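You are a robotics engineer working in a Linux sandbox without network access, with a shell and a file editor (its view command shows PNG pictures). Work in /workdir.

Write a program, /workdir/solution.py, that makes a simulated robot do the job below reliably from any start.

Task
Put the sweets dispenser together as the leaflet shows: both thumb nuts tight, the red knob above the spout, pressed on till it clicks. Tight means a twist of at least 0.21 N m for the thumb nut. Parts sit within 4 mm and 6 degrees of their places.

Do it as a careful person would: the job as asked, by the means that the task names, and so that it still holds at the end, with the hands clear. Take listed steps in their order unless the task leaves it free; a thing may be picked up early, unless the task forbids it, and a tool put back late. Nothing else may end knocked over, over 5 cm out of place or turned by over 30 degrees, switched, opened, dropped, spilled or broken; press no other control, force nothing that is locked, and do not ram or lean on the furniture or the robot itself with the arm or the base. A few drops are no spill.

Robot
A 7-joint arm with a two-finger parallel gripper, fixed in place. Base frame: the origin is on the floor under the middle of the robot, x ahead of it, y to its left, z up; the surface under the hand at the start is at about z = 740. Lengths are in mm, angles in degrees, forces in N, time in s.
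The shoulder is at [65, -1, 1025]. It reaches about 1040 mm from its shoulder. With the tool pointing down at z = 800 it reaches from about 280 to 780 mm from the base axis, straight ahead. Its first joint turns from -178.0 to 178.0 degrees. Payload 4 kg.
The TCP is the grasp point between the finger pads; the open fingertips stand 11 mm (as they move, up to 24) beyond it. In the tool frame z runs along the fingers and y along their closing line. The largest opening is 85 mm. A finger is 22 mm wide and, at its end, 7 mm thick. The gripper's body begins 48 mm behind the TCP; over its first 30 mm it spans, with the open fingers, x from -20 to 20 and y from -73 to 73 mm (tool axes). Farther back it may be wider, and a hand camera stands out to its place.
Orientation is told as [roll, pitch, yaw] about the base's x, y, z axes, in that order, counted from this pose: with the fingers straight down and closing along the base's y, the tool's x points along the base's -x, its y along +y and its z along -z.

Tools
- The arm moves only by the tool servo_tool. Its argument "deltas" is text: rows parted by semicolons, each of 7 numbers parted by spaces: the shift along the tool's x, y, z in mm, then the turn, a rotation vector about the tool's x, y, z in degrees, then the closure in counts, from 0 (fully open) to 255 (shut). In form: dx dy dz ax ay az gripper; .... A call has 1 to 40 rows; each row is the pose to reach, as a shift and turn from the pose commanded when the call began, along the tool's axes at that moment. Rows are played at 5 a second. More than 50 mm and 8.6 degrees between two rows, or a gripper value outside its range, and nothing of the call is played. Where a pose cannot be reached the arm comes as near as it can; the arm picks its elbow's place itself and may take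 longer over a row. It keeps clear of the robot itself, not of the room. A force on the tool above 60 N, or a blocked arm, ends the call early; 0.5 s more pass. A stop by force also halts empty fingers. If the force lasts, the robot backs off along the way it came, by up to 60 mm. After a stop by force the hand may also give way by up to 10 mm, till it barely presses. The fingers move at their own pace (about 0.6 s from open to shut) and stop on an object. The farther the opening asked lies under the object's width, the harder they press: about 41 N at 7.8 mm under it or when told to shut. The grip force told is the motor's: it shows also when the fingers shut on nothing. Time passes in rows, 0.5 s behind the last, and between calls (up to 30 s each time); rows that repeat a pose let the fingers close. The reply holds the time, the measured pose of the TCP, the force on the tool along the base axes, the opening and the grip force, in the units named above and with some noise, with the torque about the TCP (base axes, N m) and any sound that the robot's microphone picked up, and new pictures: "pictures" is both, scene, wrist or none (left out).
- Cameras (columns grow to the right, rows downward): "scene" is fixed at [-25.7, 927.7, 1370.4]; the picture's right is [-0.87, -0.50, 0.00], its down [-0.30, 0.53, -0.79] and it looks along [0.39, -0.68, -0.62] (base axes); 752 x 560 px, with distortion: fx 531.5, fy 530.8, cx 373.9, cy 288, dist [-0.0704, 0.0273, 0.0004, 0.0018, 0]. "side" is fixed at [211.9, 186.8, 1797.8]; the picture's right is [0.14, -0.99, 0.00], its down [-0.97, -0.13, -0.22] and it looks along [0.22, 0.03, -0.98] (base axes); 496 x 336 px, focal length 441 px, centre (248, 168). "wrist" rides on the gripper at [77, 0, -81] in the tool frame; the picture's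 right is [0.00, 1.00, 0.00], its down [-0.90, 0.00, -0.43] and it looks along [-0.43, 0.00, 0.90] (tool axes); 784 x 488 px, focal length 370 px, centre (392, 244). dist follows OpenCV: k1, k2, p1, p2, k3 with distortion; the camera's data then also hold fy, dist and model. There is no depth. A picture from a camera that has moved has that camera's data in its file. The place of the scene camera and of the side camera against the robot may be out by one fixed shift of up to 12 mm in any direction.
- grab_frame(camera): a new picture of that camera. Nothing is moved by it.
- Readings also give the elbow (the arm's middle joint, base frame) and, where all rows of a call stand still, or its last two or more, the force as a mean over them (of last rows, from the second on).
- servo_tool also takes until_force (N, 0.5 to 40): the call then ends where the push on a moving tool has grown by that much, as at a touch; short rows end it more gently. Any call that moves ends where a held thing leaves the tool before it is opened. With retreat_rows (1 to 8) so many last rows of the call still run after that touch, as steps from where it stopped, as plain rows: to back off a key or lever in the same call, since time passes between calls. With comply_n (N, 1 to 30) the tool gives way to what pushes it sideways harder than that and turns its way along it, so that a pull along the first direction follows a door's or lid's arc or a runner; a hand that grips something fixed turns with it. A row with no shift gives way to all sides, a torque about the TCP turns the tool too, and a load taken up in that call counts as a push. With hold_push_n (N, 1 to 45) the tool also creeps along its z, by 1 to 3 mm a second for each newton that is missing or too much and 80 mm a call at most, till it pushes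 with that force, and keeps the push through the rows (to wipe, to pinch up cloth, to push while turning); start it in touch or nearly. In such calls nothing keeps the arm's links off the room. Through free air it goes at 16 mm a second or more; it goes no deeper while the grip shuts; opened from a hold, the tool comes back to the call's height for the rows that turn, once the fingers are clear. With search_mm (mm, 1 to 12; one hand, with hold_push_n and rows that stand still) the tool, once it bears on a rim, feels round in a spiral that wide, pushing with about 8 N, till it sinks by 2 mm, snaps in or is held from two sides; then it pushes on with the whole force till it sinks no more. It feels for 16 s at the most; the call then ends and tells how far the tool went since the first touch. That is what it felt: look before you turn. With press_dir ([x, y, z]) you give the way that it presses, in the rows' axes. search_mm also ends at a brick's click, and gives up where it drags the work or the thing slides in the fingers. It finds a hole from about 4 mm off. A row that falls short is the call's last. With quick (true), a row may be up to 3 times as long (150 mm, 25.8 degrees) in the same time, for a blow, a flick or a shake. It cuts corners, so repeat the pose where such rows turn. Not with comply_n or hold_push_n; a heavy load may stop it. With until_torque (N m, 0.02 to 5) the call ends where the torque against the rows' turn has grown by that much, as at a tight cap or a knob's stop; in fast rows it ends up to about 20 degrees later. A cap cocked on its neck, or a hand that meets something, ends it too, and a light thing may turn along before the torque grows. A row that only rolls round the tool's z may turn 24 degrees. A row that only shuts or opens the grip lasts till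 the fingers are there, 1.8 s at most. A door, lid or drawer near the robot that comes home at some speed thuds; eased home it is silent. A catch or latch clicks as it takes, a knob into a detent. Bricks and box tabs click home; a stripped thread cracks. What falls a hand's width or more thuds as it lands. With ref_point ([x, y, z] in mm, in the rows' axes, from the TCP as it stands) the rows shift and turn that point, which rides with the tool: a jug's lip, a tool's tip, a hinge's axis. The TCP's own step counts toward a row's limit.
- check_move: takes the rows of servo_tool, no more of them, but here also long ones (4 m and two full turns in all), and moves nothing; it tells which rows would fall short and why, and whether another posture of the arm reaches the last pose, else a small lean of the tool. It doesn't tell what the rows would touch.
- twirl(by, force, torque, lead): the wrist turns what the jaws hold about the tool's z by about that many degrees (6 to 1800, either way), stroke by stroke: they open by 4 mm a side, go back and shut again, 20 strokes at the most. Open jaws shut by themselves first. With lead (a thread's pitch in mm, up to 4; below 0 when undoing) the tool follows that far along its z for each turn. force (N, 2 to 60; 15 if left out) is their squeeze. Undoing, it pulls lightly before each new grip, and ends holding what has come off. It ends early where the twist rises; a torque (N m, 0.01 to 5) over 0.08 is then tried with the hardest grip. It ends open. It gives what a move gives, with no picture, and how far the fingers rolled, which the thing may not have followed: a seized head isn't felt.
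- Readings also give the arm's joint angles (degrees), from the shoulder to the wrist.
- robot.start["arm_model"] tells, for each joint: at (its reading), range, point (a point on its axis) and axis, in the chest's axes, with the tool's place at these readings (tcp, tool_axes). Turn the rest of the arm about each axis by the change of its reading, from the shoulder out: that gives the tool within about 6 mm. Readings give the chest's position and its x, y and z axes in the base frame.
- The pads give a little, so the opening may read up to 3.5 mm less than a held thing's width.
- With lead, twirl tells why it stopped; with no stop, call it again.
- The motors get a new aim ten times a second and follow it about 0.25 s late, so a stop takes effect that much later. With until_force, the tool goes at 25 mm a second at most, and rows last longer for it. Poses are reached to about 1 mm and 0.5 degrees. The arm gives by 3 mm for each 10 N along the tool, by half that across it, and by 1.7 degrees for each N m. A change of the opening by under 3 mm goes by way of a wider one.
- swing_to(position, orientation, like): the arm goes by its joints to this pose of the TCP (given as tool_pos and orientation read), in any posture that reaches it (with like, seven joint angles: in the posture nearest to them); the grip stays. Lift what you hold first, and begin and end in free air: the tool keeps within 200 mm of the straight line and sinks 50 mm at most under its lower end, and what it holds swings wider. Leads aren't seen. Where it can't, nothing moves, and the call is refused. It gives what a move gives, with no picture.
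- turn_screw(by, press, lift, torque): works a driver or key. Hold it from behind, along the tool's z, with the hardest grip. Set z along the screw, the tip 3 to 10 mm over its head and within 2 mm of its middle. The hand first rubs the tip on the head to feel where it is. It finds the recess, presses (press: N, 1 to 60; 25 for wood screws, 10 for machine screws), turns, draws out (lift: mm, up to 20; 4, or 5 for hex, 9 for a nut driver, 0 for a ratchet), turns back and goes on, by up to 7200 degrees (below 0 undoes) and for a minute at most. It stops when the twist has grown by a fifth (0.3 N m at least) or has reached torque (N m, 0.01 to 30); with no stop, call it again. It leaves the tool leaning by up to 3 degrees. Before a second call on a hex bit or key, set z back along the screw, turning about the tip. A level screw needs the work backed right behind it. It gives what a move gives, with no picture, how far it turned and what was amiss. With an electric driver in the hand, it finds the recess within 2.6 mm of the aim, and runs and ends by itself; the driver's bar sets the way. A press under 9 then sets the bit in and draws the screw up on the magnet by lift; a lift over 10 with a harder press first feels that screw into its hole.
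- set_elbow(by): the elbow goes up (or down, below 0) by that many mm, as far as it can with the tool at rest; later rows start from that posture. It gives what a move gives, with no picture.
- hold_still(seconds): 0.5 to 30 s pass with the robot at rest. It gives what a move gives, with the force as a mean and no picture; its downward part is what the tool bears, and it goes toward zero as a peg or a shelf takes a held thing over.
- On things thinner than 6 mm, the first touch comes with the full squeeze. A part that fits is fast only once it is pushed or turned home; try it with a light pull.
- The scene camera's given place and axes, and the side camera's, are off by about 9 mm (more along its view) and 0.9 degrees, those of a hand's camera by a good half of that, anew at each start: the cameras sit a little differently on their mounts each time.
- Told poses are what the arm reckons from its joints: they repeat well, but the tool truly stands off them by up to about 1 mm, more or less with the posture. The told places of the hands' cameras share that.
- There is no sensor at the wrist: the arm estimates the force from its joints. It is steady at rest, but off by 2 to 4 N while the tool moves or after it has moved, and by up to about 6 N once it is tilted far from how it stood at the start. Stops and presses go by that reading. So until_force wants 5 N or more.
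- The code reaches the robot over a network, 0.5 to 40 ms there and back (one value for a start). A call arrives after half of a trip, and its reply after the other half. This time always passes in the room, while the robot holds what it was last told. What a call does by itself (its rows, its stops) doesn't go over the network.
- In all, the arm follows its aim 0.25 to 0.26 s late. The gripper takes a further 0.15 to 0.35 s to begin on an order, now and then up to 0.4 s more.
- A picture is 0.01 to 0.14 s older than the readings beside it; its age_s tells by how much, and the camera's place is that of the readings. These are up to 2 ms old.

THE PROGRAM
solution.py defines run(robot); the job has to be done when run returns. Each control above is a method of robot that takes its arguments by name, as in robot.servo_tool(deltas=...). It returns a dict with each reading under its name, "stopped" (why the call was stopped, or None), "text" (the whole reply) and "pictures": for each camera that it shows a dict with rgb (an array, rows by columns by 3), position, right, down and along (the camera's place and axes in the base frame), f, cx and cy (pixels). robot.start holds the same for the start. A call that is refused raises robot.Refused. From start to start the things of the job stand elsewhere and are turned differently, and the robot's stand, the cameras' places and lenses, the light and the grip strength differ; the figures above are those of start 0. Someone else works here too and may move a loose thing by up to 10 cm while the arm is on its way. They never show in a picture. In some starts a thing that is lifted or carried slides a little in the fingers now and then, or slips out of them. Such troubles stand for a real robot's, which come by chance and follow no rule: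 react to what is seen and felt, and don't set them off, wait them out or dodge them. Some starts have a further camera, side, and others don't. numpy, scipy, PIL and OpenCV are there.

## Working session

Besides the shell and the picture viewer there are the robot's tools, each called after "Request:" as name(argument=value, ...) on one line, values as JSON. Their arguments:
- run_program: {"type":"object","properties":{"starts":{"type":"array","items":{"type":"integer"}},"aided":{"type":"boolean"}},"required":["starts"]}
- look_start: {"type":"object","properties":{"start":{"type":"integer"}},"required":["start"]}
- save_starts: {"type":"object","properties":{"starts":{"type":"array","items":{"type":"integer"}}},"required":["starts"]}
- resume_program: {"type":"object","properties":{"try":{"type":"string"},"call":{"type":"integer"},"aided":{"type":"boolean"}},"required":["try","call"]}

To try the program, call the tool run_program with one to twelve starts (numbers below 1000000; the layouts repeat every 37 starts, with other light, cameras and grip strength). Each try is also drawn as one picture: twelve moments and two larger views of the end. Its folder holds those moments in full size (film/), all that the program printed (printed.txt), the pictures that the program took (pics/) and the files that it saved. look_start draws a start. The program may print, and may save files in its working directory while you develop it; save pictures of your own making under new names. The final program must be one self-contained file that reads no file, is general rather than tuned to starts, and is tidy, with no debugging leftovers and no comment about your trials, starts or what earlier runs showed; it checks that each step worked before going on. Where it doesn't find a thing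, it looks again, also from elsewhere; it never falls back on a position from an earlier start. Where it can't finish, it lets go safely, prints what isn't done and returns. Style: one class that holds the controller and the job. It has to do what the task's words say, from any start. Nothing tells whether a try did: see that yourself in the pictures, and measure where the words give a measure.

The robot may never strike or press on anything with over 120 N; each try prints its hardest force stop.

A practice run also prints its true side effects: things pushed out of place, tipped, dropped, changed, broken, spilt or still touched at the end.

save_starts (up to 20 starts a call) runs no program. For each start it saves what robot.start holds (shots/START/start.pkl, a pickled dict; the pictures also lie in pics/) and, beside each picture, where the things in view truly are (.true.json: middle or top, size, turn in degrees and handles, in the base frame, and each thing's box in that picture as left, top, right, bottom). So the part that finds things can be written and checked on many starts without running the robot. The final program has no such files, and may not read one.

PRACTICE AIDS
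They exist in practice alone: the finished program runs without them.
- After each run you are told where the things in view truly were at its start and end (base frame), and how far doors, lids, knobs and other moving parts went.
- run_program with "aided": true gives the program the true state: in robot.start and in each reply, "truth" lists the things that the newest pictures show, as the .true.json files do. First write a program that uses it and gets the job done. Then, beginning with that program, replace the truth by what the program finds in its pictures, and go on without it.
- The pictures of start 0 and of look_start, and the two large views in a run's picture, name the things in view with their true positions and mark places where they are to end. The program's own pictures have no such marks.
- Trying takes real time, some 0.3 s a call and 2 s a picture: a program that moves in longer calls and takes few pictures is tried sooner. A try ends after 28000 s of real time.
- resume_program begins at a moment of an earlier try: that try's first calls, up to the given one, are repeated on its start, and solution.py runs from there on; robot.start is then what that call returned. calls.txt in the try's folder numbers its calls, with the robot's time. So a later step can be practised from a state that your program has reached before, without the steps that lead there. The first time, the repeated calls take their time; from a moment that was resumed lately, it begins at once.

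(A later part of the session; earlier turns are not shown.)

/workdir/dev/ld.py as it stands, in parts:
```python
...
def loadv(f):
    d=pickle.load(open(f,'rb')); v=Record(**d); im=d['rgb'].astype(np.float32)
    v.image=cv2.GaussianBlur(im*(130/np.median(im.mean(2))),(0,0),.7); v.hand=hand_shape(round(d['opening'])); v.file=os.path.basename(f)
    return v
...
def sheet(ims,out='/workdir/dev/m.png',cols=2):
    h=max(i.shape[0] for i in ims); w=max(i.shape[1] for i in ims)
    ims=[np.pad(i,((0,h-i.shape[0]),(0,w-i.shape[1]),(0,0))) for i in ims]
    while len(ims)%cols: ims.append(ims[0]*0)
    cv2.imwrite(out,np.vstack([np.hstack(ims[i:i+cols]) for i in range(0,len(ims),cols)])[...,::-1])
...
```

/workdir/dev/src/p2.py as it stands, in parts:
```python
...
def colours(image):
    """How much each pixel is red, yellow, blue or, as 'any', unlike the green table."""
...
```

```bash
cd /workdir; cat dev/src/p4.py dev/src/p4b.py dev/src/p5.py; cat dev/m10.py
```

```text
    # ------------------------------------------------------------ seeing

    def look(self):
        """A new picture of the wrist camera."""
        picture = self.robot.grab_frame(camera='wrist')['pictures']['wrist']
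        axes = Rotation.from_matrix(np.c_[picture['right'], picture['down'], picture['along']])
        told = pose(picture['position'], axes.as_matrix())
        self.bias += (told @ inv(CAMERA) - self.tool)[:3, 3]
        self.note(self.reply)
        image = picture['rgb'].astype(np.float32)
        image = cv2.GaussianBlur(image * (130 / np.median(image.mean(2))), (0, 0), 0.7)
        return Record(told=told, camera=told @ self.mount, image=image, tool=self.tool, hand=self.hand(),
                      focal=np.array([picture['f'], picture.get('fy', picture['f'])]),
                      centre=np.array([picture['cx'], picture['cy']]) - 0.5)

    def screens(self, view, thing):
        """What may hide a thing in a view."""
        near = [(t.shape, t.pose) for t in self.placed(thing) if t.name != 'leaflet']
        if self.held and self.held is not thing:
            near.append((self.held.shape, view.tool @ self.hold))
        return [(view.hand, view.tool)] + near

    def fit(self, thing, frame, views, spread, reaches=(6, 4, 3, 2, 2), pivot=None, axes=np.eye(3)):
        """Fit the thing's edges to the views, from a pose that is off by about spread.

        spread holds shifts and turns about the pivot, along the axes; six more values let the
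        camera's mount be fitted too.  Gives the pose and the share of edges found.
        """
        model, spread = thing.shape, np.maximum(spread, 1e-3)
        done, pivot = np.zeros(len(spread)), frame[:3, 3] if pivot is None else pivot
        for reach in reaches:
            rows, offsets, weights = [], [], []
            for view in views:
                view.camera = view.told @ self.mount
                index = visible(view, model, frame, self.screens(view, thing))
                if len(index) < 8:
                    continue
                points = apply(frame, model.points[index])
                offset, weight, change = match(view, points, model.along[index] @ frame[:3, :3].T, reach)
                rows.append(np.hstack([np.c_[change @ a, np.radians(np.cross(points - p, change)) @ a]
                                       for p, a in ((pivot, axes),
                                                    (view.camera[:3, 3], -view.told[:3, :3]))]))
                offsets.append(offset)
                weights.append(weight)
            if not rows:
                return frame, 0.0
            rows, offsets, weights = np.vstack(rows), np.hstack(offsets), np.hstack(weights)
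            step = robust_step(rows[:, :len(spread)], offsets, weights, reach / 4, spread, done)
            done += step
            frame = pose(pivot + axes @ step[:3], rot(axes @ step[3:6])) @ pose(-pivot) @ frame
            pivot = pivot + axes @ step[:3]
            if len(step) > 6:
                self.mount = shifted(self.mount, step[6:9], step[9:])
        return frame, float(np.mean((weights > 0.2) & (np.abs(offsets) < 1.2)))

    def viewpoint(self, target, distance, yaw, tilt):
        """The tool pose from which the camera sees the target; it looks straight down at tilt 25."""
        axes = rot(yaw * Z) @ rot(tilt * Y) @ DOWN
        return pose(target - axes @ apply(CAMERA, distance * Z), axes)

    def calibrate(self):
        """Fit the stand and the camera's mount together, from views all round the stand."""
        stand, views = self.things['stand'], []
        target = apply(stand.pose, [0, -35, 50])
        for spin, tilt in ((-130, 0), (-90, 20), (-45, -5), (0, 10), (45, 25), (90, -10), (130, 10)):
            tools = [self.viewpoint(target, distance, bearing(target) + 180 + spin, tilt + more)
                     for more in (0, 10, -10) for distance in (290, 340)]
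            tool = next((t for t in tools if self.posture(t)[0] < 90 and self.room_at(t) > 35), None)
            if tool is not None:
                self.travel(tool)
                views.append(self.look())
        spread = [8, 8, 1.5, 0.1, 0.1, 3, 6, 6, 10, 0.7, 0.7, 0.7]
        stand.pose, share = self.fit(stand, stand.pose, views, spread, (14, 10, 8, 6, 4, 3, 3, 2, 2))
        return share


    # ------------------------------------------------------------ finding

    def overview(self):
        """Look, sort the picture's colours, and add the table top in it to the known one."""
        view = self.look()
        view.colours = colours(view.image)
        cells = np.dstack([*np.mgrid[-1300:1300:10, -1300:1300:10], np.full((260, 260), TABLE)])
        seen = sample(1 - view.colours['any'], project(view, cells)) > 0.5
        seen &= apply(inv(view.camera), cells)[..., 2] > 100
        self.table |= cv2.morphologyEx(np.uint8(seen), cv2.MORPH_OPEN, np.ones((4, 4), np.uint8))
        outlines = cv2.findContours(self.table, cv2.RETR_EXTERNAL, cv2.CHAIN_APPROX_SIMPLE)[0]
        if not outlines:
            raise RuntimeError('the table is not in view')
        corners = cv2.approxPolyDP(cv2.convexHull(max(outlines, key=cv2.contourArea)), 2, True)
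        self.edges = ConvexHull(corners[:, 0, ::-1] * 10.0 - 1300).equations
        self.walls = self.edges[self.edges[:, 2] < -180]
        return view

    def survey(self, radius=600, spacing=28):
        """Pictures from high above, all along the table, without leaving it."""
        self.move(self.within_reach(shifted(self.tool, max(0, 1120 - self.tool[2, 3]) * Z), 715))
        views, spots = [], {side: rot(side * Z) @ [radius, 0, TABLE] for side in range(-120, 125, 4)}
        while True:
            sides = [side for side, spot in spots.items() if self.wall_room(spot[None])[0] > 170
                     and (self.edges @ [*spot[:2], 1]).max() < 30]
            if not sides:
                return views
            side = min(sides, key=lambda s: abs(s - bearing(self.tool[:3, 3])))
            self.travel(self.viewpoint(spots[side], 540, side + 180, 25))
            views.append(self.overview())
            spots = {s: spot for s, spot in spots.items() if abs(s - side) >= spacing}

    # ------------------------------------------------------------ planning

    def price(self, tool, way, length, opening, thing):
        """What it costs to have the tool at the pose, having come that far along the way."""
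        hand, others = self.hand(opening), self.placed(thing)
        if self.room_for(hand, tool, []) < 2.5:
            return math.inf
        cost = max(self.posture(shifted(tool, -back * way))[0] for back in (0, length))
        if cost == math.inf:
            return cost
        gap = min(self.room_for(hand, shifted(tool, -back * way), others)
                  for back in (0, length / 2, length))
        return cost + 6 * max(0, 5 - gap) if gap > 0.5 else math.inf

    def plan(self, thing, grips, endings):
        """The cheapest way to move a thing with one of the grips, or None.

        endings(grip) lists where the thing may go: a cost, its pose, and the way in and its length.
        """
        def cheapest(options, opening, bound):
            best = bound, None
            for cost, frame, way, length in sorted(
                    ((cost + 0.75 * slant(-(frame @ grip.tool)[:3, 2]), frame, *rest)
                     for cost, frame, *rest in options if (frame @ grip.tool)[2, 2] < -0.3),
                    key=lambda option: option[0]):
                if cost < best[0]:
                    cost += self.price(frame @ grip.tool, way, length, opening, thing)
                    best = min(best, (cost, frame), key=lambda pair: pair[0])
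            return best

        best, starts = Record(cost=math.inf), [thing.pose @ spin for spin in thing.turns]
        for grip in sorted(grips, key=lambda g: g.cost + min(slant(-(s @ g.tool)[:3, 2])
                                                             for s in starts)):
            cost, start = cheapest([(grip.cost, s, (s @ grip.tool)[:3, 2], 60) for s in starts],
                                   grip.opening, best.cost)
            if start is not None:
                more, goal = cheapest(endings(grip), grip.width + 8, best.cost - cost)
                if goal is not None:
                    best = Record(cost=cost + more, grip=grip, start=start, goal=goal)
        return best if best.cost < math.inf else None

    def seat(self, thing):
        """Where a part belongs, given how the thing that receives it stands."""
        base = self.things[thing.base]
        yaw = bearing(base.pose[:3, 1]) - 90
        return pose(base.pose[:3, 3], rot(yaw * Z)) @ inv(base.seat) @ thing.seat

    def plan_fitting(self, thing):
        """How to take a part straight to its seat; a nut's only grip lets the hand turn it."""
        seat, grips, turns = self.seat(thing), thing.grips, thing.turns
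        if 'nut' in thing.name:
            seat, grips, turns = shifted(seat, 6 * Z), grips[:1], turns[:1]
        endings = [(0, seat @ spin, -seat[:3, 2], thing.way_in + 25) for spin in turns]
        return self.plan(thing, grips, lambda grip: endings)

    def plan_moving(self, thing):
        """How to put a thing down at a free and handy spot, as nearly upright as can be."""
        spot = self.free_spot(thing)

        def endings(grip):
            found = []
            for lean in range(-60, 61, 15):
                axes = rot(lean * Y) @ DOWN @ grip.tool[:3, :3].T
                tilt, low = slant(axes[:, 2]), (thing.shape.rim @ axes[2]).min()
                centred = pose(-axes @ thing.shape.middle * [1, 1, 0] - low * Z, axes)
                found += [(6 * tilt, pose(spot, rot(yaw * Z)) @ centred, -Z, 40)
                          for yaw in range(0, 360, 45)]
            return found

        return self.plan(thing, thing.grips, endings)

    def free_spot(self, thing):
        """The spot on the table, at a handy distance, with the most room round it."""
        def merit(spot):
            gap = min(norm((apply(t.pose, t.shape.rim) - spot)[:, :2], axis=1).min()
                      for t in self.placed(thing))
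            return (min(gap - thing.shape.radius, 110) - 0.25 * abs(norm(spot[:2]) - 520)
                    - 0.05 * norm(spot - thing.pose[:3, 3]))

        spots = [rot(side * Z) @ [radius, 0, TABLE]
                 for side in range(-180, 180, 4) for radius in range(400, 700, 25)]
        return max((s for s in spots if (self.edges @ [*s[:2], 1]).max() < -130), key=merit)

    # ------------------------------------------------------------ handling

    def place_again(self, thing, spread, reaches=(10, 8, 6, 4, 3, 2, 2)):
        """Look, and fit a thing that rests on the table; it has to be where it was thought to be."""
        lean, yaw = 4 * (thing.name == 'ticket'), spread * (len(thing.turns) < 12)
        frame, share = self.fit(thing, thing.pose, [self.look()], [spread, spread, 0, lean, lean, yaw],
                                reaches)
        if share < 0.5:
            raise LookupError('the %s is not where it was' % thing.name)
        thing.pose = frame

    def pick(self, thing, plan):
        grip, thing.pose = plan.grip, plan.start
        tool = thing.pose @ grip.tool
        self.fingers(grip.opening)
        hovers = [tool @ pose(-back * Z) for back in (110, 85, 60)]
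        self.travel(next(t for t in hovers if self.posture(t)[0] < math.inf), [tool])
        self.place_again(thing, 5)
        self.feel(thing.pose @ grip.tool @ pose(-28 * Z), 10, 5)
        self.place_again(thing, 2, (6, 4, 3, 2, 2))
        tool = thing.pose @ grip.tool
        self.move(tool @ pose(-28 * Z), exact=True)
        if not self.feel(tool, 10, 3) and apart(self.tool, tool)[0] > 3:
            raise LookupError('the fingers met something on their way to the %s' % thing.name)
        self.move(tool, exact=True)
        self.fingers(0)
        self.least = max(0.7, grip.width - 5)
        if not self.least < self.opening < grip.width + 5:
            raise LookupError('the fingers missed the %s' % thing.name)
        self.place_again(thing, 2, (6, 4, 3, 2, 2))
        self.held, self.hold = thing, inv(self.tool) @ thing.pose
        self.move(self.within_reach(shifted(self.tool, 30 * Z), 728))

    def inspect(self, view, slide=3.0):
        """Find how the held thing sits in the fingers: it may have slid or swung between them."""
        thing, closing = self.held, view.tool[:3, 1]
        across = unit(np.cross(closing, Z))
        frame, share = self.fit(thing, view.tool @ self.hold, [view],
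                                [max(1, slide * (thing.name == 'knob')), 0.7, slide, 0.7, 3, 0.7],
                                (14, 10, 8, 6, 4, 3, 2, 2),
                                apply(view.tool, (fingertip(self.opening) - 6) * Z),
                                np.c_[across, closing, np.cross(across, closing)])
        self.hold = inv(view.tool) @ frame
        return share

    def follow_stand(self, view, thing):
        """Fit the stand, with all that is on it, and then the thing that is to receive the part."""
        stand, base = self.things['stand'], self.things[thing.base]
        frame, share = self.fit(stand, stand.pose, [view], [1.5, 1.5, 0, 0, 0, 0.5], (6, 4, 3, 2, 2))
        if share > 0.5:
            change = frame @ inv(stand.pose)
            for other in self.placed():
                if other.done or other is stand:
                    other.pose = change @ other.pose
        if base is not stand:
            frame, share = self.fit(base, base.pose, [view], [0.7, 0.7, 0, 0, 0, 0.7], (4, 3, 2, 2))
            if share > 0.5:
                base.pose = frame

    def carry(self, frame, exact=False):
        return self.move(frame @ inv(self.hold), exact)

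    def put(self, thing, spin):
        """Bring the held part in to its seat; gives how far short of the seat it stopped."""
        def seat(back):
            return self.seat(thing) @ pose(back * Z) @ spin

        self.travel(seat(thing.way_in + 30) @ inv(self.hold), [seat(0) @ inv(self.hold)])
        self.inspect(self.look())
        self.carry(seat(thing.way_in + 10))
        view = self.look()
        self.inspect(view, 1.5)
        self.follow_stand(view, thing)
        self.carry(seat(thing.way_in + 4), exact=True)
        self.feel(seat(-7) @ inv(self.hold), 7, 1.5)
        return (inv(seat(0)) @ self.tool @ self.hold)[2, 3]

    def release(self, width):
        thing, self.held = self.held, None
        thing.pose = self.tool @ self.hold
        self.fingers(width + 8)
        self.move(self.within_reach(self.tool @ pose(-55 * Z), 728))
def run(robot):
    a=Dev(robot,STATE); v=a.overview(); a.dump('first',v)
    V=a.survey()
    for v in V: a.dump('survey',v)
    print([round(bearing(v.tool[:3,3])) for v in V],a.walls.round(2).tolist())
```

```bash
cd /workdir; cat dev/harness.py dev/build.py dev/ld.py dev/m9.py dev/t2.py dev/lay.py
```

```text
# ======================================================= dev harness
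import sys, pickle, time
np.set_printoptions(suppress=True)
import time, base64, zlib
NAMES={'catch dish':'dish','wheel housing':'housing','paddle wheel':'wheel','sweets hopper':'hopper','hopper baffle':'baffle','hopper lid':'lid','sweets ticket':'ticket','dispenser knob':'knob','dispenser stand':'stand','ticket rest':'rest','leaflet':'leaflet','thumb nut':'nut'}
def true_pose(t):
    n=NAMES[t['name']]; R=rot(t['yaw']*Z); p=np.array(t['centre'],float); p[2]=TABLE
    if n=='stand': p+=R@[0,44,0]
    if n=='wheel': p+=R@[0,9.8,18.7]; R=R@rot(30*Y)
    if n=='ticket': p[2]+=5
    return n,pose(p,R)
def draw(view,items,scale=1):
    im=np.clip(view.image,0,255).astype(np.uint8)
    if scale!=1: im=cv2.resize(im,None,fx=scale,fy=scale,interpolation=cv2.INTER_CUBIC)
    for (model,frame,screens),col in zip(items,[(255,0,255)]+[(0,255,255)]*20):
        for u in (project(view,apply(frame,model.points[visible(view,model,frame,screens)]))+.5)*scale-.5:
            cv2.circle(im,tuple(np.round(u*16).astype(int)),10,col,-1,cv2.LINE_AA,4)
    return im
class Proxy:
    def __init__(s,r): s.r=r; s.n=0; s.start=r.start; s.Refused=r.Refused; s.truth=r.start.get('truth'); s.pic=None
    def __getattr__(s,k):
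        f=getattr(s.r,k)
        def g(**a):
            s.n+=1; r=f(**a)
            if r.get('pictures'): s.truth=r.get('truth'); s.pic=r['pictures'].get('wrist')
            if r.get('stopped') and 'as much as was asked' not in r['stopped']: print('   [%d %s stopped: %s]'%(s.n,k,r['stopped'][:200]))
            if 'out of reach' in r['text']: print('   [%d out of reach]'%s.n)
            if 'would fall short' in r: print('   [%d check: %s]'%(s.n,r['would fall short'][:160]))
            if k=='swing_to': print('   [%d swing]'%s.n)
            for key in r:
                if 'sound' in key or 'heard' in key: print('   [%d %s: %s]'%(s.n,key,r[key]))
            return r
        return g
class Dev(Assembler):
    def __init__(s,robot,state=None):
        s.shots=0; s.bias=np.zeros(3)
        if state is None: super().__init__(Proxy(robot))
        else:
            d=pickle.loads(zlib.decompress(base64.b64decode(state))); s.robot=Proxy(robot); s.robot.n=d.pop('n')
            s.things=catalogue(); held=d.pop('held')
            for k,v in d.pop('things').items(): vars(s.things[k]).update(v)
            vars(s).update(d); s.held=held and s.things[held]
            if 'tool_pos' in robot.start: s.note(robot.start)
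    def mark(s,name,extra=None):
        d={k:v for k,v in vars(s).items() if k not in('robot','things','held','reply')}
        d.update(n=s.robot.n,held=s.held and s.held.name,extra=extra,things={k:{a:b for a,b in vars(t).items() if a in('pose','done')} for k,t in s.things.items()})
        pickle.dump(d,open('mark_%s.pkl'%name.replace(' ','_'),'wb')); print('== mark',name,'call',s.robot.n,'t',s.reply.get('t'),'cpu %.0f'%time.process_time())
    def look(s):
        v=super().look(); v.truth=s.robot.truth; v.opening=s.opening; v.rgb=s.robot.pic['rgb']; return v
    def dump(s,tag,view,**more):
        s.shots+=1
        d={k:v for k,v in vars(view).items() if k in('told','camera','tool','focal','centre','truth','opening','rgb')}
        d.update(more,mount=s.mount,held=s.held and s.held.name,hold=s.hold,poses={k:t.pose for k,t in s.things.items()})
        pickle.dump(d,open('v%03d_%s.pkl'%(s.shots,tag.replace(' ','_')),'wb'))
    quiet=False
    def fit(s,thing,frame,views,*a,**k):
        new,share=super().fit(thing,frame,views,*a,**k)
        if not s.quiet: s.show(sys._getframe(1).f_code.co_name,views[-1],thing,share,new,frame,a,k)
        return new,share
    def show(s,tag,view,thing,share,frame=None,old=None,a=None,k=None):
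        if frame is None: frame=old=view.tool@s.hold if thing is s.held else thing.pose
        s.dump(tag+'_'+thing.name,view,frame=frame,name=thing.name,old=old,args=a,kw=k)
        items=[(thing.shape,frame,s.screens(view,thing))]+[(t.shape,t.pose,s.screens(view,t)) for t in s.placed(thing) if t.name=='stand' and 0]
        cv2.imwrite('v%03d_%s_%s.jpg'%(s.shots,tag,thing.name.replace(' ','_')),draw(view,items)[::-1,::-1,::-1])
        err=''
        for t in view.truth or []:
            n,P=true_pose(t)
            if n in thing.name:
                c=apply(frame,(thing.shape.rim.min(0)+thing.shape.rim.max(0))/2)
                if norm(c-t['centre'])<30: err=' err %s yaw %.1f tilt %s'%((c-t['centre']).round(1),wrap(bearing(frame[:3,1])-90-t['yaw'],180 if len(thing.turns)<12 else 30),t['tilt'])
        print('  v%03d %s %s %.2f d %s %s%s'%(s.shots,tag,thing.name,share,(frame-old)[:3,3].round(1),rotvec(frame[:3,:3]@old[:3,:3].T).round(1),err))
    def from_truth(s,truth):
        for t in truth:
            n,P=true_pose(t)
            if n=='nut': n='left nut' if s.things['left nut'].pose is None or apart(s.things['left nut'].pose,P)[0]<5 else 'right nut'
            s.things[n].pose=P
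    def refind(s,thing):
        s.fingers(80); s.move(s.within_reach(shifted(s.tool,60*Z),720))
        p=thing.pose[:3,3]*[1,1,0]+TABLE*Z; old=thing.pose; thing.pose=None
        s.travel(s.within_reach(s.viewpoint(p,480,bearing(p)+180,25),710))
        T=[t for t in s.look().truth if NAMES[t['name']] in thing.name]
        t=min(T,key=lambda t:norm(np.array(t['centre'])[:2]-p[:2])+3*abs(t['centre'][2]-750)); print('  refound',t)
        thing.pose=true_pose(t)[1]
    def retry(s,name,job):
        for k in range(4):
            try: return job()
            except LookupError as e:
                print('  !!',e,'t',s.reply['t']); s.refind(s.things[name])
        raise RuntimeError('gave up')
import sys,glob,pickle,zlib,base64
# build.py [main.py [mark.pkl]]
src=''.join(open(f).read() for f in sorted(glob.glob('/workdir/dev/src/p*.py')))
open('/workdir/dev/core.py','w').write(src+open('/workdir/dev/harness.py').read())
if len(sys.argv)>1 and sys.argv[1]=='final': open('/workdir/solution.py','w').write(src)
elif len(sys.argv)>1:
    st='None'
    if len(sys.argv)>2:
        raw=open(sys.argv[2],'rb').read(); st=repr(base64.b64encode(zlib.compress(raw)).decode()); print('resume call',pickle.loads(raw)['n'])
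    open('/workdir/solution.py','w').write(src+open('/workdir/dev/harness.py').read()+'\nSTATE='+st+'\n'+open(sys.argv[1]).read())
from core import *
import glob,os
class R: 
    start=pickle.load(open('/workdir/shots/0/start.pkl','rb')); Refused=Exception
A=Dev(R())
def loadv(f):
    d=pickle.load(open(f,'rb')); v=Record(**d); im=d['rgb'].astype(np.float32)
    v.image=cv2.GaussianBlur(im*(130/np.median(im.mean(2))),(0,0),.7); v.hand=hand_shape(round(d['opening'])); v.file=os.path.basename(f)
    return v
def setup(v):
    A.mount=v.mount; A.held=v.held and A.things[v.held]; A.hold=v.hold; A.tool=v.tool; A.opening=v.opening
    for k,p in v.poses.items(): A.things[k].pose=p
def sheet(ims,out='/workdir/dev/m.png',cols=2):
    h=max(i.shape[0] for i in ims); w=max(i.shape[1] for i in ims)
    ims=[np.pad(i,((0,h-i.shape[0]),(0,w-i.shape[1]),(0,0))) for i in ims]
    while len(ims)%cols: ims.append(ims[0]*0)
    cv2.imwrite(out,np.vstack([np.hstack(ims[i:i+cols]) for i in range(0,len(ims),cols)])[...,::-1])
def label(im,t):
    im=np.ascontiguousarray(im); cv2.putText(im,t,(4,16),0,.55,(255,255,0),1,cv2.LINE_AA); return im
def survey(a):
    a.views=[]
    sides=[-45,-5,35,75]
    if bearing(a.tool[:3,3])>15: sides=sides[::-1]
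    for side in sides:
        T=a.viewpoint(rot(side*Z)@[620,0,TABLE],520,side+180,25.4)
        a.move(shifted(a.tool,max(0,1100-a.tool[2,3])*Z)); a.travel(T); v=a.look(); a.dump('survey',v); a.from_truth(v.truth)
    a.area=ConvexHull([t.pose[:2,3] for t in a.placed()]).equations
def run(robot):
    a=Dev(robot,STATE); survey(a)
    a.quiet=True; print('cal',a.calibrate(),a.mount[:3,3].round(1)); a.quiet=False
    for name in('housing','wheel','hopper','knob','baffle','lid','ticket'):
        th=a.things[name]; a.mark('before '+name)
        def job():
            plan=a.plan_fitting(th); g=plan.grip
            print(name,'plan %d(%d,%d,%d)'%(plan.cost,g.cost,slant(-(plan.start@g.tool)[:3,2]),slant(-(plan.goal@g.tool)[:3,2])))
            spin=inv(a.seat(th))@plan.goal
            a.pick(th,plan); print('  width',a.opening,a.reply['finger_force'])
            short=a.put(th,spin); print('  SHORT %.1f'%short,a.reply['force'])
            a.inspect(a.look(),1)
            if name=='knob':
                a.mark('knob on')
                for f in (12,20):
                    a.feel(a.seat(th)@pose(-15*Z)@spin@inv(a.hold),f,1); print('  press',f,(inv(a.seat(th))@a.tool@a.hold)[:3,3].round(1),a.reply['force'])
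                    if 'heard' in a.reply: break
            a.release(g.width); th.done=True
            th.pose,_=a.fit(th,th.pose,[a.look()],[2,2,1,2,2,2])
            print('  RESULT',(inv(a.seat(th)@spin)@th.pose)[:3,3].round(1),rotvec((inv(a.seat(th)@spin)@th.pose)[:3,:3]).round(1))
            th.pose=th.pose@inv(spin)
        a.retry(name,job)
from ld import *
ims=[]
for s in range(37):
    st=pickle.load(open(f'/workdir/shots/{s}/start.pkl','rb'))
    A.robot.r.grab_frame=lambda camera: dict(st,text='')
    A.bias*=0; A.note(st); A.table*=0; v=A.overview()
    spots={side: rot(side*Z)@[600,0,TABLE] for side in range(-120,125,4)}
    ok=[side for side,spot in spots.items() if A.wall_room(spot[None])[0]>170 and (A.edges@[*spot[:2],1]).max()<30]
    up=shifted(A.tool,(1120-A.tool[2,3])*Z); r=[]
    if ok:
        side=min(ok,key=lambda s:abs(s-bearing(A.tool[:3,3]))); g=A.viewpoint(spots[side],540,side+180,25); A.tool=up
        for t in A.things.values(): t.pose=None
        c,j=A.posture(g); r=[round(A.room_at(up)),round(c,0)]
        if j is not None: r.append(A.clear(A.route(g,j,800),30))
    print(s,ok[:1],ok[-1:],r,end=' | ')
    im=np.dstack([A.table*120]*3)[::-1,::-1].copy()
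    g=np.dstack([*np.mgrid[-1300:1300:10,-1300:1300:10]]).reshape(-1,2); im[...,0]+=np.uint8(A.wall_room(g).reshape(260,260)[::-1,::-1]<0)*100
    for p in [(0,0),up[:2,3]]: cv2.circle(im,(int(130-p[1]/10),int(130-p[0]/10)),2,(255,255,0),-1)
    ims.append(label(im[:160,30:230],str(s)))
sheet(ims,cols=8)
import pickle,json,glob,numpy as np,cv2,os
def truth(s):
    T={}
    for f in glob.glob(f'/workdir/shots/{s}/pics/*.true.json'):
        for t in json.load(open(f))['things']:
            T[(t['name'],tuple(t['centre']))]=t
    return [T[k] for k in sorted(T)]
if __name__=='__main__':
  for s in range(37):
    T=truth(s)
    g=lambda n:[(t['centre'],t['yaw'],t['size']) for t in T if t['name']==n]
    print(s,len(T),g('dispenser stand'),g('leaflet'), 'maxr',max((round(np.hypot(*t['centre'][:2])),t['name']) for t in T if t['name']!='leaflet'),'minr',min((round(np.hypot(*t['centre'][:2])),t['name']) for t in T))
  S={}
  for s in range(37):
    for t in truth(s): S.setdefault(t['name'],set()).add((tuple(t['size']),t['tilt'],tuple(t['foot_top_z'])))
  for k in S: print(k,S[k])
```

```bash
cd /workdir; python3 dev/build.py dev/m10.py; ls runs | tail -8; du -sh runs
```

```text
027_start0
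028_start0
029_start0
029_start13
029_start16
029_start2
029_start5
029_start7
1.1G	runs
```

View /workdir/start0/pics/000_scene.png

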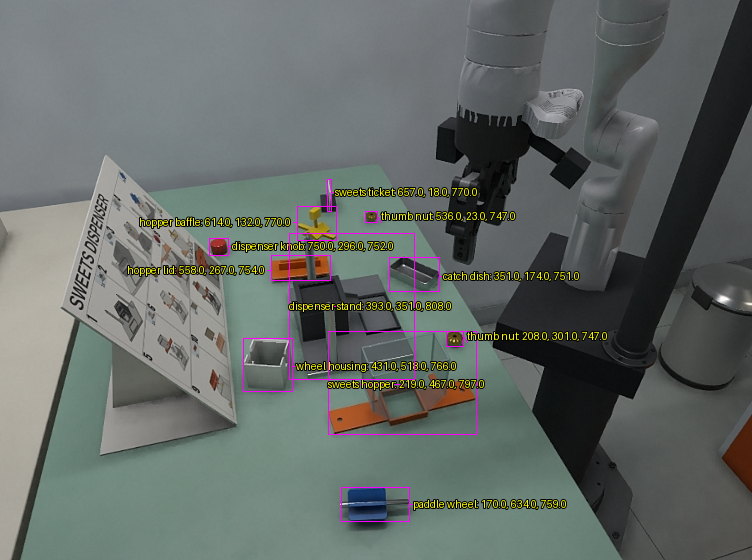

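Request:
run_program(starts=[2,5,10,11,13,16,20,22,27,33,34,35], aided=true)

```text
start 2: the program ran to its end; ended at 22 s after 16 calls; force stops 0; side effects: none; picture: runs/030_start2/film.png
truly, at the start (base frame, mm): catch dish middle [560.0, 15.0, 751.0], turned -42.0 degrees; wheel housing middle [223.0, 388.0, 766.0], turned 163.0 degrees; paddle wheel middle [67.0, 662.0, 759.0], turned -16.0 degrees; sweets hopper middle [200.0, 732.0, 797.0], turned 162.0 degrees; hopper baffle middle [688.0, 218.0, 770.0], turned -142.0 degrees; hopper lid middle [612.0, 327.0, 754.0], turned 151.0 degrees; sweets ticket middle [594.0, 138.0, 770.0], turned -51.0 degrees; thumb nut middle [133.0, 563.0, 747.0], turned -78.0 degrees; thumb nut middle [520.0, 380.0, 747.0], turned -119.0 degrees; dispenser knob middle [479.0, 155.0, 752.0], turned -103.0 degrees; dispenser stand middle [358.0, 457.0, 808.0], turned -45.0 degrees; ticket rest middle [595.0, 140.0, 748.0], turned -51.0 degrees
truly, at the end (base frame, mm): catch dish middle [560.0, 15.0, 751.0], turned -42.0 degrees; wheel housing middle [223.0, 388.0, 766.0], turned 163.0 degrees; paddle wheel middle [67.0, 662.0, 759.0], turned -16.0 degrees; sweets hopper middle [200.0, 732.0, 797.0], turned 162.0 degrees; hopper baffle middle [688.0, 218.0, 770.0], turned -142.0 degrees; hopper lid middle [612.0, 327.0, 754.0], turned 151.0 degrees; sweets ticket middle [594.0, 138.0, 770.0], turned -51.0 degrees; thumb nut middle [133.0, 563.0, 747.0], turned -78.0 degrees; thumb nut middle [520.0, 380.0, 747.0], turned -119.0 degrees; dispenser knob middle [479.0, 155.0, 752.0], turned -103.0 degrees; ticket rest middle [595.0, 140.0, 748.0], turned -51.0 degrees
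[36, 64, 92, 8] [[0.77, -0.63, -620.57], [0.55, -0.83, -440.99], [-0.71, 0.71, -678.82], [0.05, 1.0, -1021.72], [0.43, 0.9, -1100.6], [1.0, 0.08, -1005.19], [0.86, 0.51, -1190.2]]

start 5: the program ran to its end; ended at 13 s after 11 calls; force stops 0; side effects: none; picture: runs/030_start5/film.png
truly, at the start (base frame, mm): catch dish middle [225.0, 350.0, 751.0], turned 129.0 degrees; wheel housing middle [370.0, 211.0, 766.0], turned -173.0 degrees; paddle wheel middle [234.0, 540.0, 759.0], turned -24.0 degrees; sweets hopper middle [337.0, 745.0, 797.0], turned -6.0 degrees; hopper baffle middle [669.0, 334.0, 770.0], turned 58.0 degrees; hopper lid middle [571.0, 183.0, 754.0], turned -12.0 degrees; sweets ticket middle [701.0, 53.0, 770.0], turned -48.0 degrees; thumb nut middle [184.0, 450.0, 747.0], turned -6.0 degrees; thumb nut middle [714.0, 269.0, 747.0], turned 32.0 degrees; dispenser knob middle [587.0, 15.0, 752.0], turned -47.0 degrees; dispenser stand middle [429.0, 386.0, 808.0], turned -45.0 degrees
truly, at the end (base frame, mm): catch dish middle [225.0, 350.0, 751.0], turned 129.0 degrees; wheel housing middle [370.0, 211.0, 766.0], turned -173.0 degrees; paddle wheel middle [234.0, 540.0, 759.0], turned -24.0 degrees; sweets hopper middle [337.0, 745.0, 797.0], turned -6.0 degrees; hopper baffle middle [669.0, 334.0, 770.0], turned 58.0 degrees; hopper lid middle [571.0, 183.0, 754.0], turned -12.0 degrees; sweets ticket middle [701.0, 53.0, 770.0], turned -48.0 degrees; thumb nut middle [184.0, 450.0, 747.0], turned -6.0 degrees; thumb nut middle [714.0, 269.0, 747.0], turned 32.0 degrees; dispenser knob middle [587.0, 15.0, 752.0], turned -47.0 degrees
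[72, 44, 16] [[0.94, -0.33, -905.9], [0.67, -0.75, -607.94], [0.2, 0.98, -1094.83], [0.84, 0.54, -1048.78], [0.69, 0.72, -1090.4], [-0.71, 0.71, -586.9], [-0.55, 0.83, -726.66]]

start 10: the program ran to its end; ended at 13 s after 9 calls; force stops 0; side effects: none; picture: runs/030_start10/film.png
truly, at the start (base frame, mm): catch dish middle [768.0, -23.0, 751.0], turned -115.0 degrees; wheel housing middle [632.0, 469.0, 766.0], turned 51.0 degrees; paddle wheel middle [269.0, 509.0, 759.0], turned -43.0 degrees; sweets hopper middle [285.0, 641.0, 797.0], turned 133.0 degrees; hopper baffle middle [511.0, 159.0, 770.0], turned 108.0 degrees; hopper lid middle [628.0, 62.0, 754.0], turned 169.0 degrees; sweets ticket middle [675.0, 165.0, 770.0], turned -55.0 degrees; thumb nut middle [320.0, 340.0, 747.0], turned -9.0 degrees; thumb nut middle [713.0, 257.0, 747.0], turned -25.0 degrees; dispenser knob middle [592.0, 256.0, 752.0], turned 133.0 degrees
truly, at the end (base frame, mm): catch dish middle [768.0, -23.0, 751.0], turned -115.0 degrees; wheel housing middle [632.0, 469.0, 766.0], turned 51.0 degrees; paddle wheel middle [269.0, 509.0, 759.0], turned -43.0 degrees; sweets hopper middle [285.0, 641.0, 797.0], turned 133.0 degrees; hopper baffle middle [511.0, 159.0, 770.0], turned 108.0 degrees; hopper lid middle [628.0, 62.0, 754.0], turned 169.0 degrees; sweets ticket middle [675.0, 165.0, 770.0], turned -55.0 degrees; thumb nut middle [320.0, 340.0, 747.0], turned -9.0 degrees; thumb nut middle [713.0, 257.0, 747.0], turned -25.0 degrees; dispenser knob middle [592.0, 256.0, 752.0], turned 133.0 degrees; ticket rest middle [676.0, 166.0, 748.0], turned -55.0 degrees
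[-16, 12] [[1.0, 0.06, -1072.28], [0.71, -0.71, -707.11], [0.14, -0.99, -302.64], [-0.15, 0.99, -393.49]]

start 11: the program ran to its end; ended at 13 s after 11 calls; force stops 0; side effects: none; picture: runs/030_start11/film.png
truly, at the start (base frame, mm): catch dish middle [647.0, 111.0, 751.0], turned -170.0 degrees; wheel housing middle [401.0, 264.0, 766.0], turned -29.0 degrees; paddle wheel middle [97.0, 601.0, 759.0], turned -51.0 degrees; sweets hopper middle [247.0, 752.0, 797.0], turned 149.0 degrees; hopper baffle middle [631.0, 390.0, 770.0], turned 4.0 degrees; hopper lid middle [521.0, 517.0, 754.0], turned -22.0 degrees; sweets ticket middle [512.0, 104.0, 770.0], turned -39.0 degrees; thumb nut middle [222.0, 543.0, 747.0], turned -167.0 degrees; thumb nut middle [142.0, 420.0, 747.0], turned -110.0 degrees; dispenser knob middle [750.0, 291.0, 752.0], turned -18.0 degrees; dispenser stand middle [358.0, 457.0, 808.0], turned -45.0 degrees
truly, at the end (base frame, mm): catch dish middle [647.0, 111.0, 751.0], turned -170.0 degrees; wheel housing middle [401.0, 264.0, 766.0], turned -29.0 degrees; paddle wheel middle [97.0, 601.0, 759.0], turned -51.0 degrees; sweets hopper middle [247.0, 752.0, 797.0], turned 149.0 degrees; hopper baffle middle [631.0, 390.0, 770.0], turned 4.0 degrees; hopper lid middle [521.0, 517.0, 754.0], turned -22.0 degrees; sweets ticket middle [512.0, 104.0, 770.0], turned -39.0 degrees; thumb nut middle [222.0, 543.0, 747.0], turned -167.0 degrees; thumb nut middle [142.0, 420.0, 747.0], turned -110.0 degrees; dispenser knob middle [750.0, 291.0, 752.0], turned -18.0 degrees
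[84, 56, 28] [[0.72, 0.69, -1053.25], [1.0, -0.07, -955.21], [0.71, -0.71, -551.54], [-0.72, 0.7, -679.63], [0.18, 0.98, -1080.68]]

start 13: the program ran to its end; ended at 16 s after 12 calls; force stops 0; side effects: none; picture: runs/030_start13/film.png
truly, at the start (base frame, mm): catch dish middle [617.0, 104.0, 751.0], turned 104.0 degrees; wheel housing middle [405.0, 629.0, 766.0], turned -1.0 degrees; paddle wheel middle [179.0, 488.0, 759.0], turned -15.0 degrees; sweets hopper middle [594.0, 529.0, 797.0], turned -52.0 degrees; hopper baffle middle [675.0, 197.0, 770.0], turned -69.0 degrees; hopper lid middle [738.0, 349.0, 754.0], turned 3.0 degrees; sweets ticket middle [759.0, 82.0, 770.0], turned -82.0 degrees; thumb nut middle [533.0, 183.0, 747.0], turned -94.0 degrees; thumb nut middle [679.0, 37.0, 747.0], turned -37.0 degrees; dispenser knob middle [397.0, 270.0, 752.0], turned -11.0 degrees; ticket rest middle [761.0, 82.0, 748.0], turned -82.0 degrees
truly, at the end (base frame, mm): catch dish middle [617.0, 104.0, 751.0], turned 104.0 degrees; wheel housing middle [405.0, 629.0, 766.0], turned -1.0 degrees; paddle wheel middle [179.0, 488.0, 759.0], turned -15.0 degrees; sweets hopper middle [594.0, 529.0, 797.0], turned -52.0 degrees; hopper baffle middle [675.0, 197.0, 770.0], turned -69.0 degrees; hopper lid middle [738.0, 349.0, 754.0], turned 3.0 degrees; sweets ticket middle [759.0, 82.0, 770.0], turned -82.0 degrees; thumb nut middle [533.0, 183.0, 747.0], turned -94.0 degrees; thumb nut middle [679.0, 37.0, 747.0], turned -37.0 degrees; dispenser knob middle [397.0, 270.0, 752.0], turned -11.0 degrees
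[0, 28, 56] [[-0.72, 0.69, -536.57], [0.13, 0.99, -1008.67], [0.71, -0.71, -700.04], [0.98, 0.18, -1031.6], [0.79, 0.62, -1051.83]]

start 16: the program ran to its end; ended at 22 s after 13 calls; force stops 0; side effects: none; picture: runs/030_start16/film.png
truly, at the start (base frame, mm): catch dish middle [365.0, 312.0, 751.0], turned -148.0 degrees; wheel housing middle [500.0, 547.0, 766.0], turned -96.0 degrees; paddle wheel middle [387.0, 574.0, 759.0], turned -71.0 degrees; sweets hopper middle [611.0, 619.0, 797.0], turned 95.0 degrees; hopper baffle middle [790.0, -29.0, 770.0], turned 77.0 degrees; hopper lid middle [561.0, 199.0, 754.0], turned -176.0 degrees; sweets ticket middle [441.0, 71.0, 770.0], turned -109.0 degrees; thumb nut middle [389.0, 428.0, 747.0], turned 42.0 degrees; thumb nut middle [435.0, 164.0, 747.0], turned 68.0 degrees; dispenser knob middle [436.0, -37.0, 752.0], turned -65.0 degrees; ticket rest middle [443.0, 70.0, 748.0], turned -109.0 degrees
truly, at the end (base frame, mm): catch dish middle [365.0, 312.0, 751.0], turned -148.0 degrees; wheel housing middle [500.0, 547.0, 766.0], turned -96.0 degrees; paddle wheel middle [387.0, 574.0, 759.0], turned -71.0 degrees; sweets hopper middle [611.0, 619.0, 797.0], turned 95.0 degrees; hopper baffle middle [790.0, -29.0, 770.0], turned 77.0 degrees; hopper lid middle [561.0, 199.0, 754.0], turned -176.0 degrees; sweets ticket middle [441.0, 71.0, 770.0], turned -109.0 degrees; thumb nut middle [389.0, 428.0, 747.0], turned 42.0 degrees; thumb nut middle [435.0, 164.0, 747.0], turned 68.0 degrees; dispenser knob middle [436.0, -37.0, 752.0], turned -65.0 degrees
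[-4, 24, 52] [[0.06, -1.0, -298.31], [0.2, 0.98, -1002.79], [1.0, 0.04, -990.43], [0.87, 0.49, -1001.75]]

start 20: the program ran to its end; ended at 13 s after 11 calls; force stops 0; side effects: none; picture: runs/030_start20/film.png
truly, at the start (base frame, mm): catch dish middle [743.0, 266.0, 751.0], turned -102.0 degrees; wheel housing middle [226.0, 295.0, 766.0], turned 27.0 degrees; paddle wheel middle [36.0, 538.0, 759.0], turned -32.0 degrees; sweets hopper middle [235.0, 658.0, 797.0], turned -123.0 degrees; hopper baffle middle [632.0, -29.0, 770.0], turned 29.0 degrees; hopper lid middle [546.0, 246.0, 754.0], turned -76.0 degrees; sweets ticket middle [542.0, 69.0, 770.0], turned -28.0 degrees; thumb nut middle [179.0, 481.0, 747.0], turned 5.0 degrees; thumb nut middle [526.0, 446.0, 747.0], turned -157.0 degrees; dispenser knob middle [649.0, 305.0, 752.0], turned 24.0 degrees; dispenser stand middle [358.0, 386.0, 808.0], turned -45.0 degrees
truly, at the end (base frame, mm): catch dish middle [743.0, 266.0, 751.0], turned -102.0 degrees; wheel housing middle [226.0, 295.0, 766.0], turned 27.0 degrees; paddle wheel middle [36.0, 538.0, 759.0], turned -32.0 degrees; sweets hopper middle [235.0, 658.0, 797.0], turned -123.0 degrees; hopper baffle middle [632.0, -29.0, 770.0], turned 29.0 degrees; hopper lid middle [546.0, 246.0, 754.0], turned -76.0 degrees; sweets ticket middle [542.0, 69.0, 770.0], turned -28.0 degrees; thumb nut middle [179.0, 481.0, 747.0], turned 5.0 degrees; thumb nut middle [526.0, 446.0, 747.0], turned -157.0 degrees; dispenser knob middle [649.0, 305.0, 752.0], turned 24.0 degrees; ticket rest middle [543.0, 71.0, 748.0], turned -28.0 degrees
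[76, 48, 20] [[-0.69, 0.72, -637.79], [0.95, -0.32, -885.44], [0.71, -0.71, -608.11], [0.73, 0.68, -1008.94], [0.32, 0.95, -1090.99], [0.0, -1.0, -190.0]]

start 22: the program ran to its end; ended at 20 s after 15 calls; force stops 0; side effects: none; picture: runs/030_start22/film.png
truly, at the start (base frame, mm): catch dish middle [352.0, -119.0, 751.0], turned -140.0 degrees; wheel housing middle [511.0, 300.0, 766.0], turned 50.0 degrees; paddle wheel middle [436.0, 420.0, 759.0], turned -83.0 degrees; sweets hopper middle [631.0, 63.0, 797.0], turned 90.0 degrees; hopper baffle middle [626.0, -343.0, 770.0], turned 68.0 degrees; hopper lid middle [463.0, -191.0, 754.0], turned -96.0 degrees; sweets ticket middle [343.0, -235.0, 770.0], turned -126.0 degrees; thumb nut middle [302.0, 32.0, 747.0], turned 152.0 degrees; thumb nut middle [307.0, -35.0, 747.0], turned 85.0 degrees; dispenser knob middle [485.0, -348.0, 752.0], turned 7.0 degrees; dispenser stand middle [477.0, 70.0, 808.0], turned -90.0 degrees; ticket rest middle [344.0, -236.0, 748.0], turned -126.0 degrees; leaflet middle [788.0, 145.0, 873.0], turned -90.0 degrees
truly, at the end (base frame, mm): catch dish middle [352.0, -119.0, 751.0], turned -140.0 degrees; wheel housing middle [511.0, 300.0, 766.0], turned 50.0 degrees; paddle wheel middle [436.0, 420.0, 759.0], turned -83.0 degrees; sweets hopper middle [631.0, 63.0, 797.0], turned 90.0 degrees; hopper baffle middle [626.0, -343.0, 770.0], turned 68.0 degrees; hopper lid middle [463.0, -191.0, 754.0], turned -96.0 degrees; sweets ticket middle [343.0, -235.0, 770.0], turned -126.0 degrees; thumb nut middle [302.0, 32.0, 747.0], turned 152.0 degrees; thumb nut middle [307.0, -35.0, 747.0], turned 85.0 degrees; dispenser knob middle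 [485.0, -348.0, 752.0], turned 7.0 degrees
[0, -28, 28, 56] [[1.0, -0.02, -949.02], [-0.01, -1.0, -526.12], [0.0, 1.0, -700.0], [0.23, 0.97, -846.37]]

start 27: the program ran to its end; ended at 13 s after 11 calls; force stops 0; side effects: none; picture: runs/030_start27/film.png
truly, at the start (base frame, mm): catch dish middle [612.0, 349.0, 751.0], turned 39.0 degrees; wheel housing middle [296.0, 623.0, 766.0], turned 24.0 degrees; paddle wheel middle [178.0, 550.0, 759.0], turned -48.0 degrees; sweets hopper middle [470.0, 564.0, 797.0], turned 135.0 degrees; hopper baffle middle [565.0, 109.0, 770.0], turned -63.0 degrees; hopper lid middle [762.0, 280.0, 754.0], turned -40.0 degrees; sweets ticket middle [665.0, 187.0, 770.0], turned -28.0 degrees; thumb nut middle [263.0, 304.0, 747.0], turned 159.0 degrees; thumb nut middle [121.0, 421.0, 747.0], turned -156.0 degrees; dispenser knob middle [534.0, 231.0, 752.0], turned -98.0 degrees; dispenser stand middle [394.0, 422.0, 808.0], turned -45.0 degrees
truly, at the end (base frame, mm): catch dish middle [612.0, 349.0, 751.0], turned 39.0 degrees; wheel housing middle [296.0, 623.0, 766.0], turned 24.0 degrees; paddle wheel middle [178.0, 550.0, 759.0], turned -48.0 degrees; sweets hopper middle [470.0, 564.0, 797.0], turned 135.0 degrees; hopper baffle middle [565.0, 109.0, 770.0], turned -63.0 degrees; hopper lid middle [762.0, 280.0, 754.0], turned -40.0 degrees; sweets ticket middle [665.0, 187.0, 770.0], turned -28.0 degrees; thumb nut middle [263.0, 304.0, 747.0], turned 159.0 degrees; thumb nut middle [121.0, 421.0, 747.0], turned -156.0 degrees; dispenser knob middle [534.0, 231.0, 752.0], turned -98.0 degrees; ticket rest middle [666.0, 189.0, 748.0], turned -28.0 degrees
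[76, 48, 20] [[0.96, -0.29, -897.7], [0.71, -0.71, -615.18], [-0.68, 0.74, -653.14], [-0.0, 1.0, -1080.0], [0.71, 0.7, -1001.15], [0.51, 0.86, -1056.98]]

start 33: the program ran to its end; ended at 22 s after 16 calls; force stops 0; side effects: none; picture: runs/030_start33/film.png
truly, at the start (base frame, mm): catch dish middle [522.0, 243.0, 751.0], turned -150.0 degrees; wheel housing middle [377.0, 689.0, 766.0], turned 62.0 degrees; paddle wheel middle [81.0, 520.0, 759.0], turned -14.0 degrees; sweets hopper middle [233.0, 697.0, 797.0], turned -47.0 degrees; hopper baffle middle [581.0, 344.0, 770.0], turned -24.0 degrees; hopper lid middle [665.0, 90.0, 754.0], turned 169.0 degrees; sweets ticket middle [755.0, 181.0, 770.0], turned -70.0 degrees; thumb nut middle [98.0, 693.0, 747.0], turned 53.0 degrees; thumb nut middle [440.0, 133.0, 747.0], turned -157.0 degrees; dispenser knob middle [728.0, 271.0, 752.0], turned -135.0 degrees; dispenser stand middle [394.0, 422.0, 808.0], turned -45.0 degrees
truly, at the end (base frame, mm): catch dish middle [522.0, 243.0, 751.0], turned -150.0 degrees; wheel housing middle [377.0, 689.0, 766.0], turned 62.0 degrees; paddle wheel middle [81.0, 520.0, 759.0], turned -14.0 degrees; sweets hopper middle [233.0, 697.0, 797.0], turned -47.0 degrees; hopper baffle middle [581.0, 344.0, 770.0], turned -24.0 degrees; hopper lid middle [665.0, 90.0, 754.0], turned 169.0 degrees; sweets ticket middle [755.0, 181.0, 770.0], turned -70.0 degrees; thumb nut middle [98.0, 693.0, 747.0], turned 53.0 degrees; thumb nut middle [440.0, 133.0, 747.0], turned -157.0 degrees; dispenser knob middle [728.0, 271.0, 752.0], turned -135.0 degrees
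[36, 64, 92, 8] [[0.72, -0.7, -607.36], [0.96, 0.26, -1031.42], [-0.71, 0.71, -643.47], [0.32, 0.95, -1066.68], [0.11, 0.99, -1014.87]]

start 34: the program ran to its end; ended at 23 s after 16 calls; force stops 0; side effects: none; picture: runs/030_start34/film.png
truly, at the start (base frame, mm): catch dish middle [600.0, -57.0, 751.0], turned 40.0 degrees; wheel housing middle [121.0, 391.0, 766.0], turned 48.0 degrees; paddle wheel middle [116.0, 540.0, 759.0], turned -49.0 degrees; sweets hopper middle [292.0, 742.0, 797.0], turned -36.0 degrees; hopper baffle middle [682.0, 181.0, 770.0], turned 85.0 degrees; hopper lid middle [597.0, 289.0, 754.0], turned 14.0 degrees; sweets ticket middle [659.0, 27.0, 770.0], turned -67.0 degrees; thumb nut middle [327.0, 250.0, 747.0], turned -43.0 degrees; thumb nut middle [305.0, 189.0, 747.0], turned 146.0 degrees; dispenser knob middle [498.0, 92.0, 752.0], turned -4.0 degrees; ticket rest middle [661.0, 28.0, 748.0], turned -67.0 degrees
truly, at the end (base frame, mm): catch dish middle [600.0, -57.0, 751.0], turned 40.0 degrees; wheel housing middle [121.0, 391.0, 766.0], turned 48.0 degrees; paddle wheel middle [116.0, 540.0, 759.0], turned -49.0 degrees; sweets hopper middle [292.0, 742.0, 797.0], turned -36.0 degrees; hopper baffle middle [682.0, 181.0, 770.0], turned 85.0 degrees; hopper lid middle [597.0, 289.0, 754.0], turned 14.0 degrees; sweets ticket middle [659.0, 27.0, 770.0], turned -67.0 degrees; thumb nut middle [327.0, 250.0, 747.0], turned -43.0 degrees; thumb nut middle [305.0, 189.0, 747.0], turned 146.0 degrees; dispenser knob middle [498.0, 92.0, 752.0], turned -4.0 degrees
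   [3 check: row 26 (row 26: joint 6, 7 at its end (1 is at the shoulder); short by 3.0 mm and 154.0 degrees; another posture of the arm reaches the last pose)]
   [5 swing]
[0, 28, 56, 84] [[-0.71, 0.71, -586.9], [1.0, 0.0, -1060.0], [0.71, -0.71, -650.54], [0.31, 0.95, -1029.07], [0.0, -1.0, -210.0], [0.87, 0.49, -1072.3], [0.69, 0.72, -1010.44]]

start 35: the program ran to its end; ended at 16 s after 12 calls; force stops 0; side effects: none; picture: runs/030_start35/film.png
truly, at the start (base frame, mm): catch dish middle [503.0, -142.0, 751.0], turned 176.0 degrees; wheel housing middle [643.0, 347.0, 766.0], turned 150.0 degrees; paddle wheel middle [531.0, 343.0, 759.0], turned -97.0 degrees; sweets hopper middle [760.0, 515.0, 797.0], turned 124.0 degrees; hopper baffle middle [899.0, -215.0, 770.0], turned -16.0 degrees; hopper lid middle [767.0, -143.0, 754.0], turned -73.0 degrees; sweets ticket middle [598.0, -301.0, 770.0], turned -122.0 degrees; thumb nut middle [527.0, -57.0, 747.0], turned 35.0 degrees; thumb nut middle [763.0, 1.0, 747.0], turned 8.0 degrees; dispenser knob middle [603.0, -193.0, 752.0], turned -75.0 degrees; ticket rest middle [599.0, -302.0, 748.0], turned -122.0 degrees; dispenser stand middle [627.0, 120.0, 808.0], turned -90.0 degrees
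truly, at the end (base frame, mm): catch dish middle [503.0, -142.0, 751.0], turned 176.0 degrees; wheel housing middle [643.0, 347.0, 766.0], turned 150.0 degrees; paddle wheel middle [531.0, 343.0, 759.0], turned -97.0 degrees; sweets hopper middle [760.0, 515.0, 797.0], turned 124.0 degrees; hopper baffle middle [899.0, -215.0, 770.0], turned -16.0 degrees; hopper lid middle [767.0, -143.0, 754.0], turned -73.0 degrees; thumb nut middle [527.0, -57.0, 747.0], turned 35.0 degrees; thumb nut middle [763.0, 1.0, 747.0], turned 8.0 degrees; dispenser knob middle [603.0, -193.0, 752.0], turned -75.0 degrees
[-16, 12, 40] [[0.02, 1.0, -760.02], [0.26, -0.96, -696.38], [-0.0, -1.0, -490.0], [1.0, 0.03, -1056.27], [0.92, 0.39, -1052.74]]
```

```bash
cd /workdir/dev; cat > t4.py <<'E'
from ld import *
ims=[]
for s in (10,11):
    for f in sorted(glob.glob(f'/workdir/runs/030_start{s}/v*.pkl'))[:3]:
        v=loadv(f); c=colours(v.image)
        ims.append(cv2.resize(v.rgb[::-1,::-1],None,fx=.75,fy=.75,interpolation=cv2.INTER_AREA))
        m=np.dstack([np.maximum(c['red'],c['yellow']),c['yellow'],c['blue']])*200+c['any'][...,None]*55
        ims.append(cv2.resize(m.astype(np.uint8)[::-1,::-1],None,fx=.75,fy=.75,interpolation=cv2.INTER_AREA))
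sheet(ims[:10],cols=2)
E
OMP_NUM_THREADS=1 python3 t4.py
```

```text
(no output)
```

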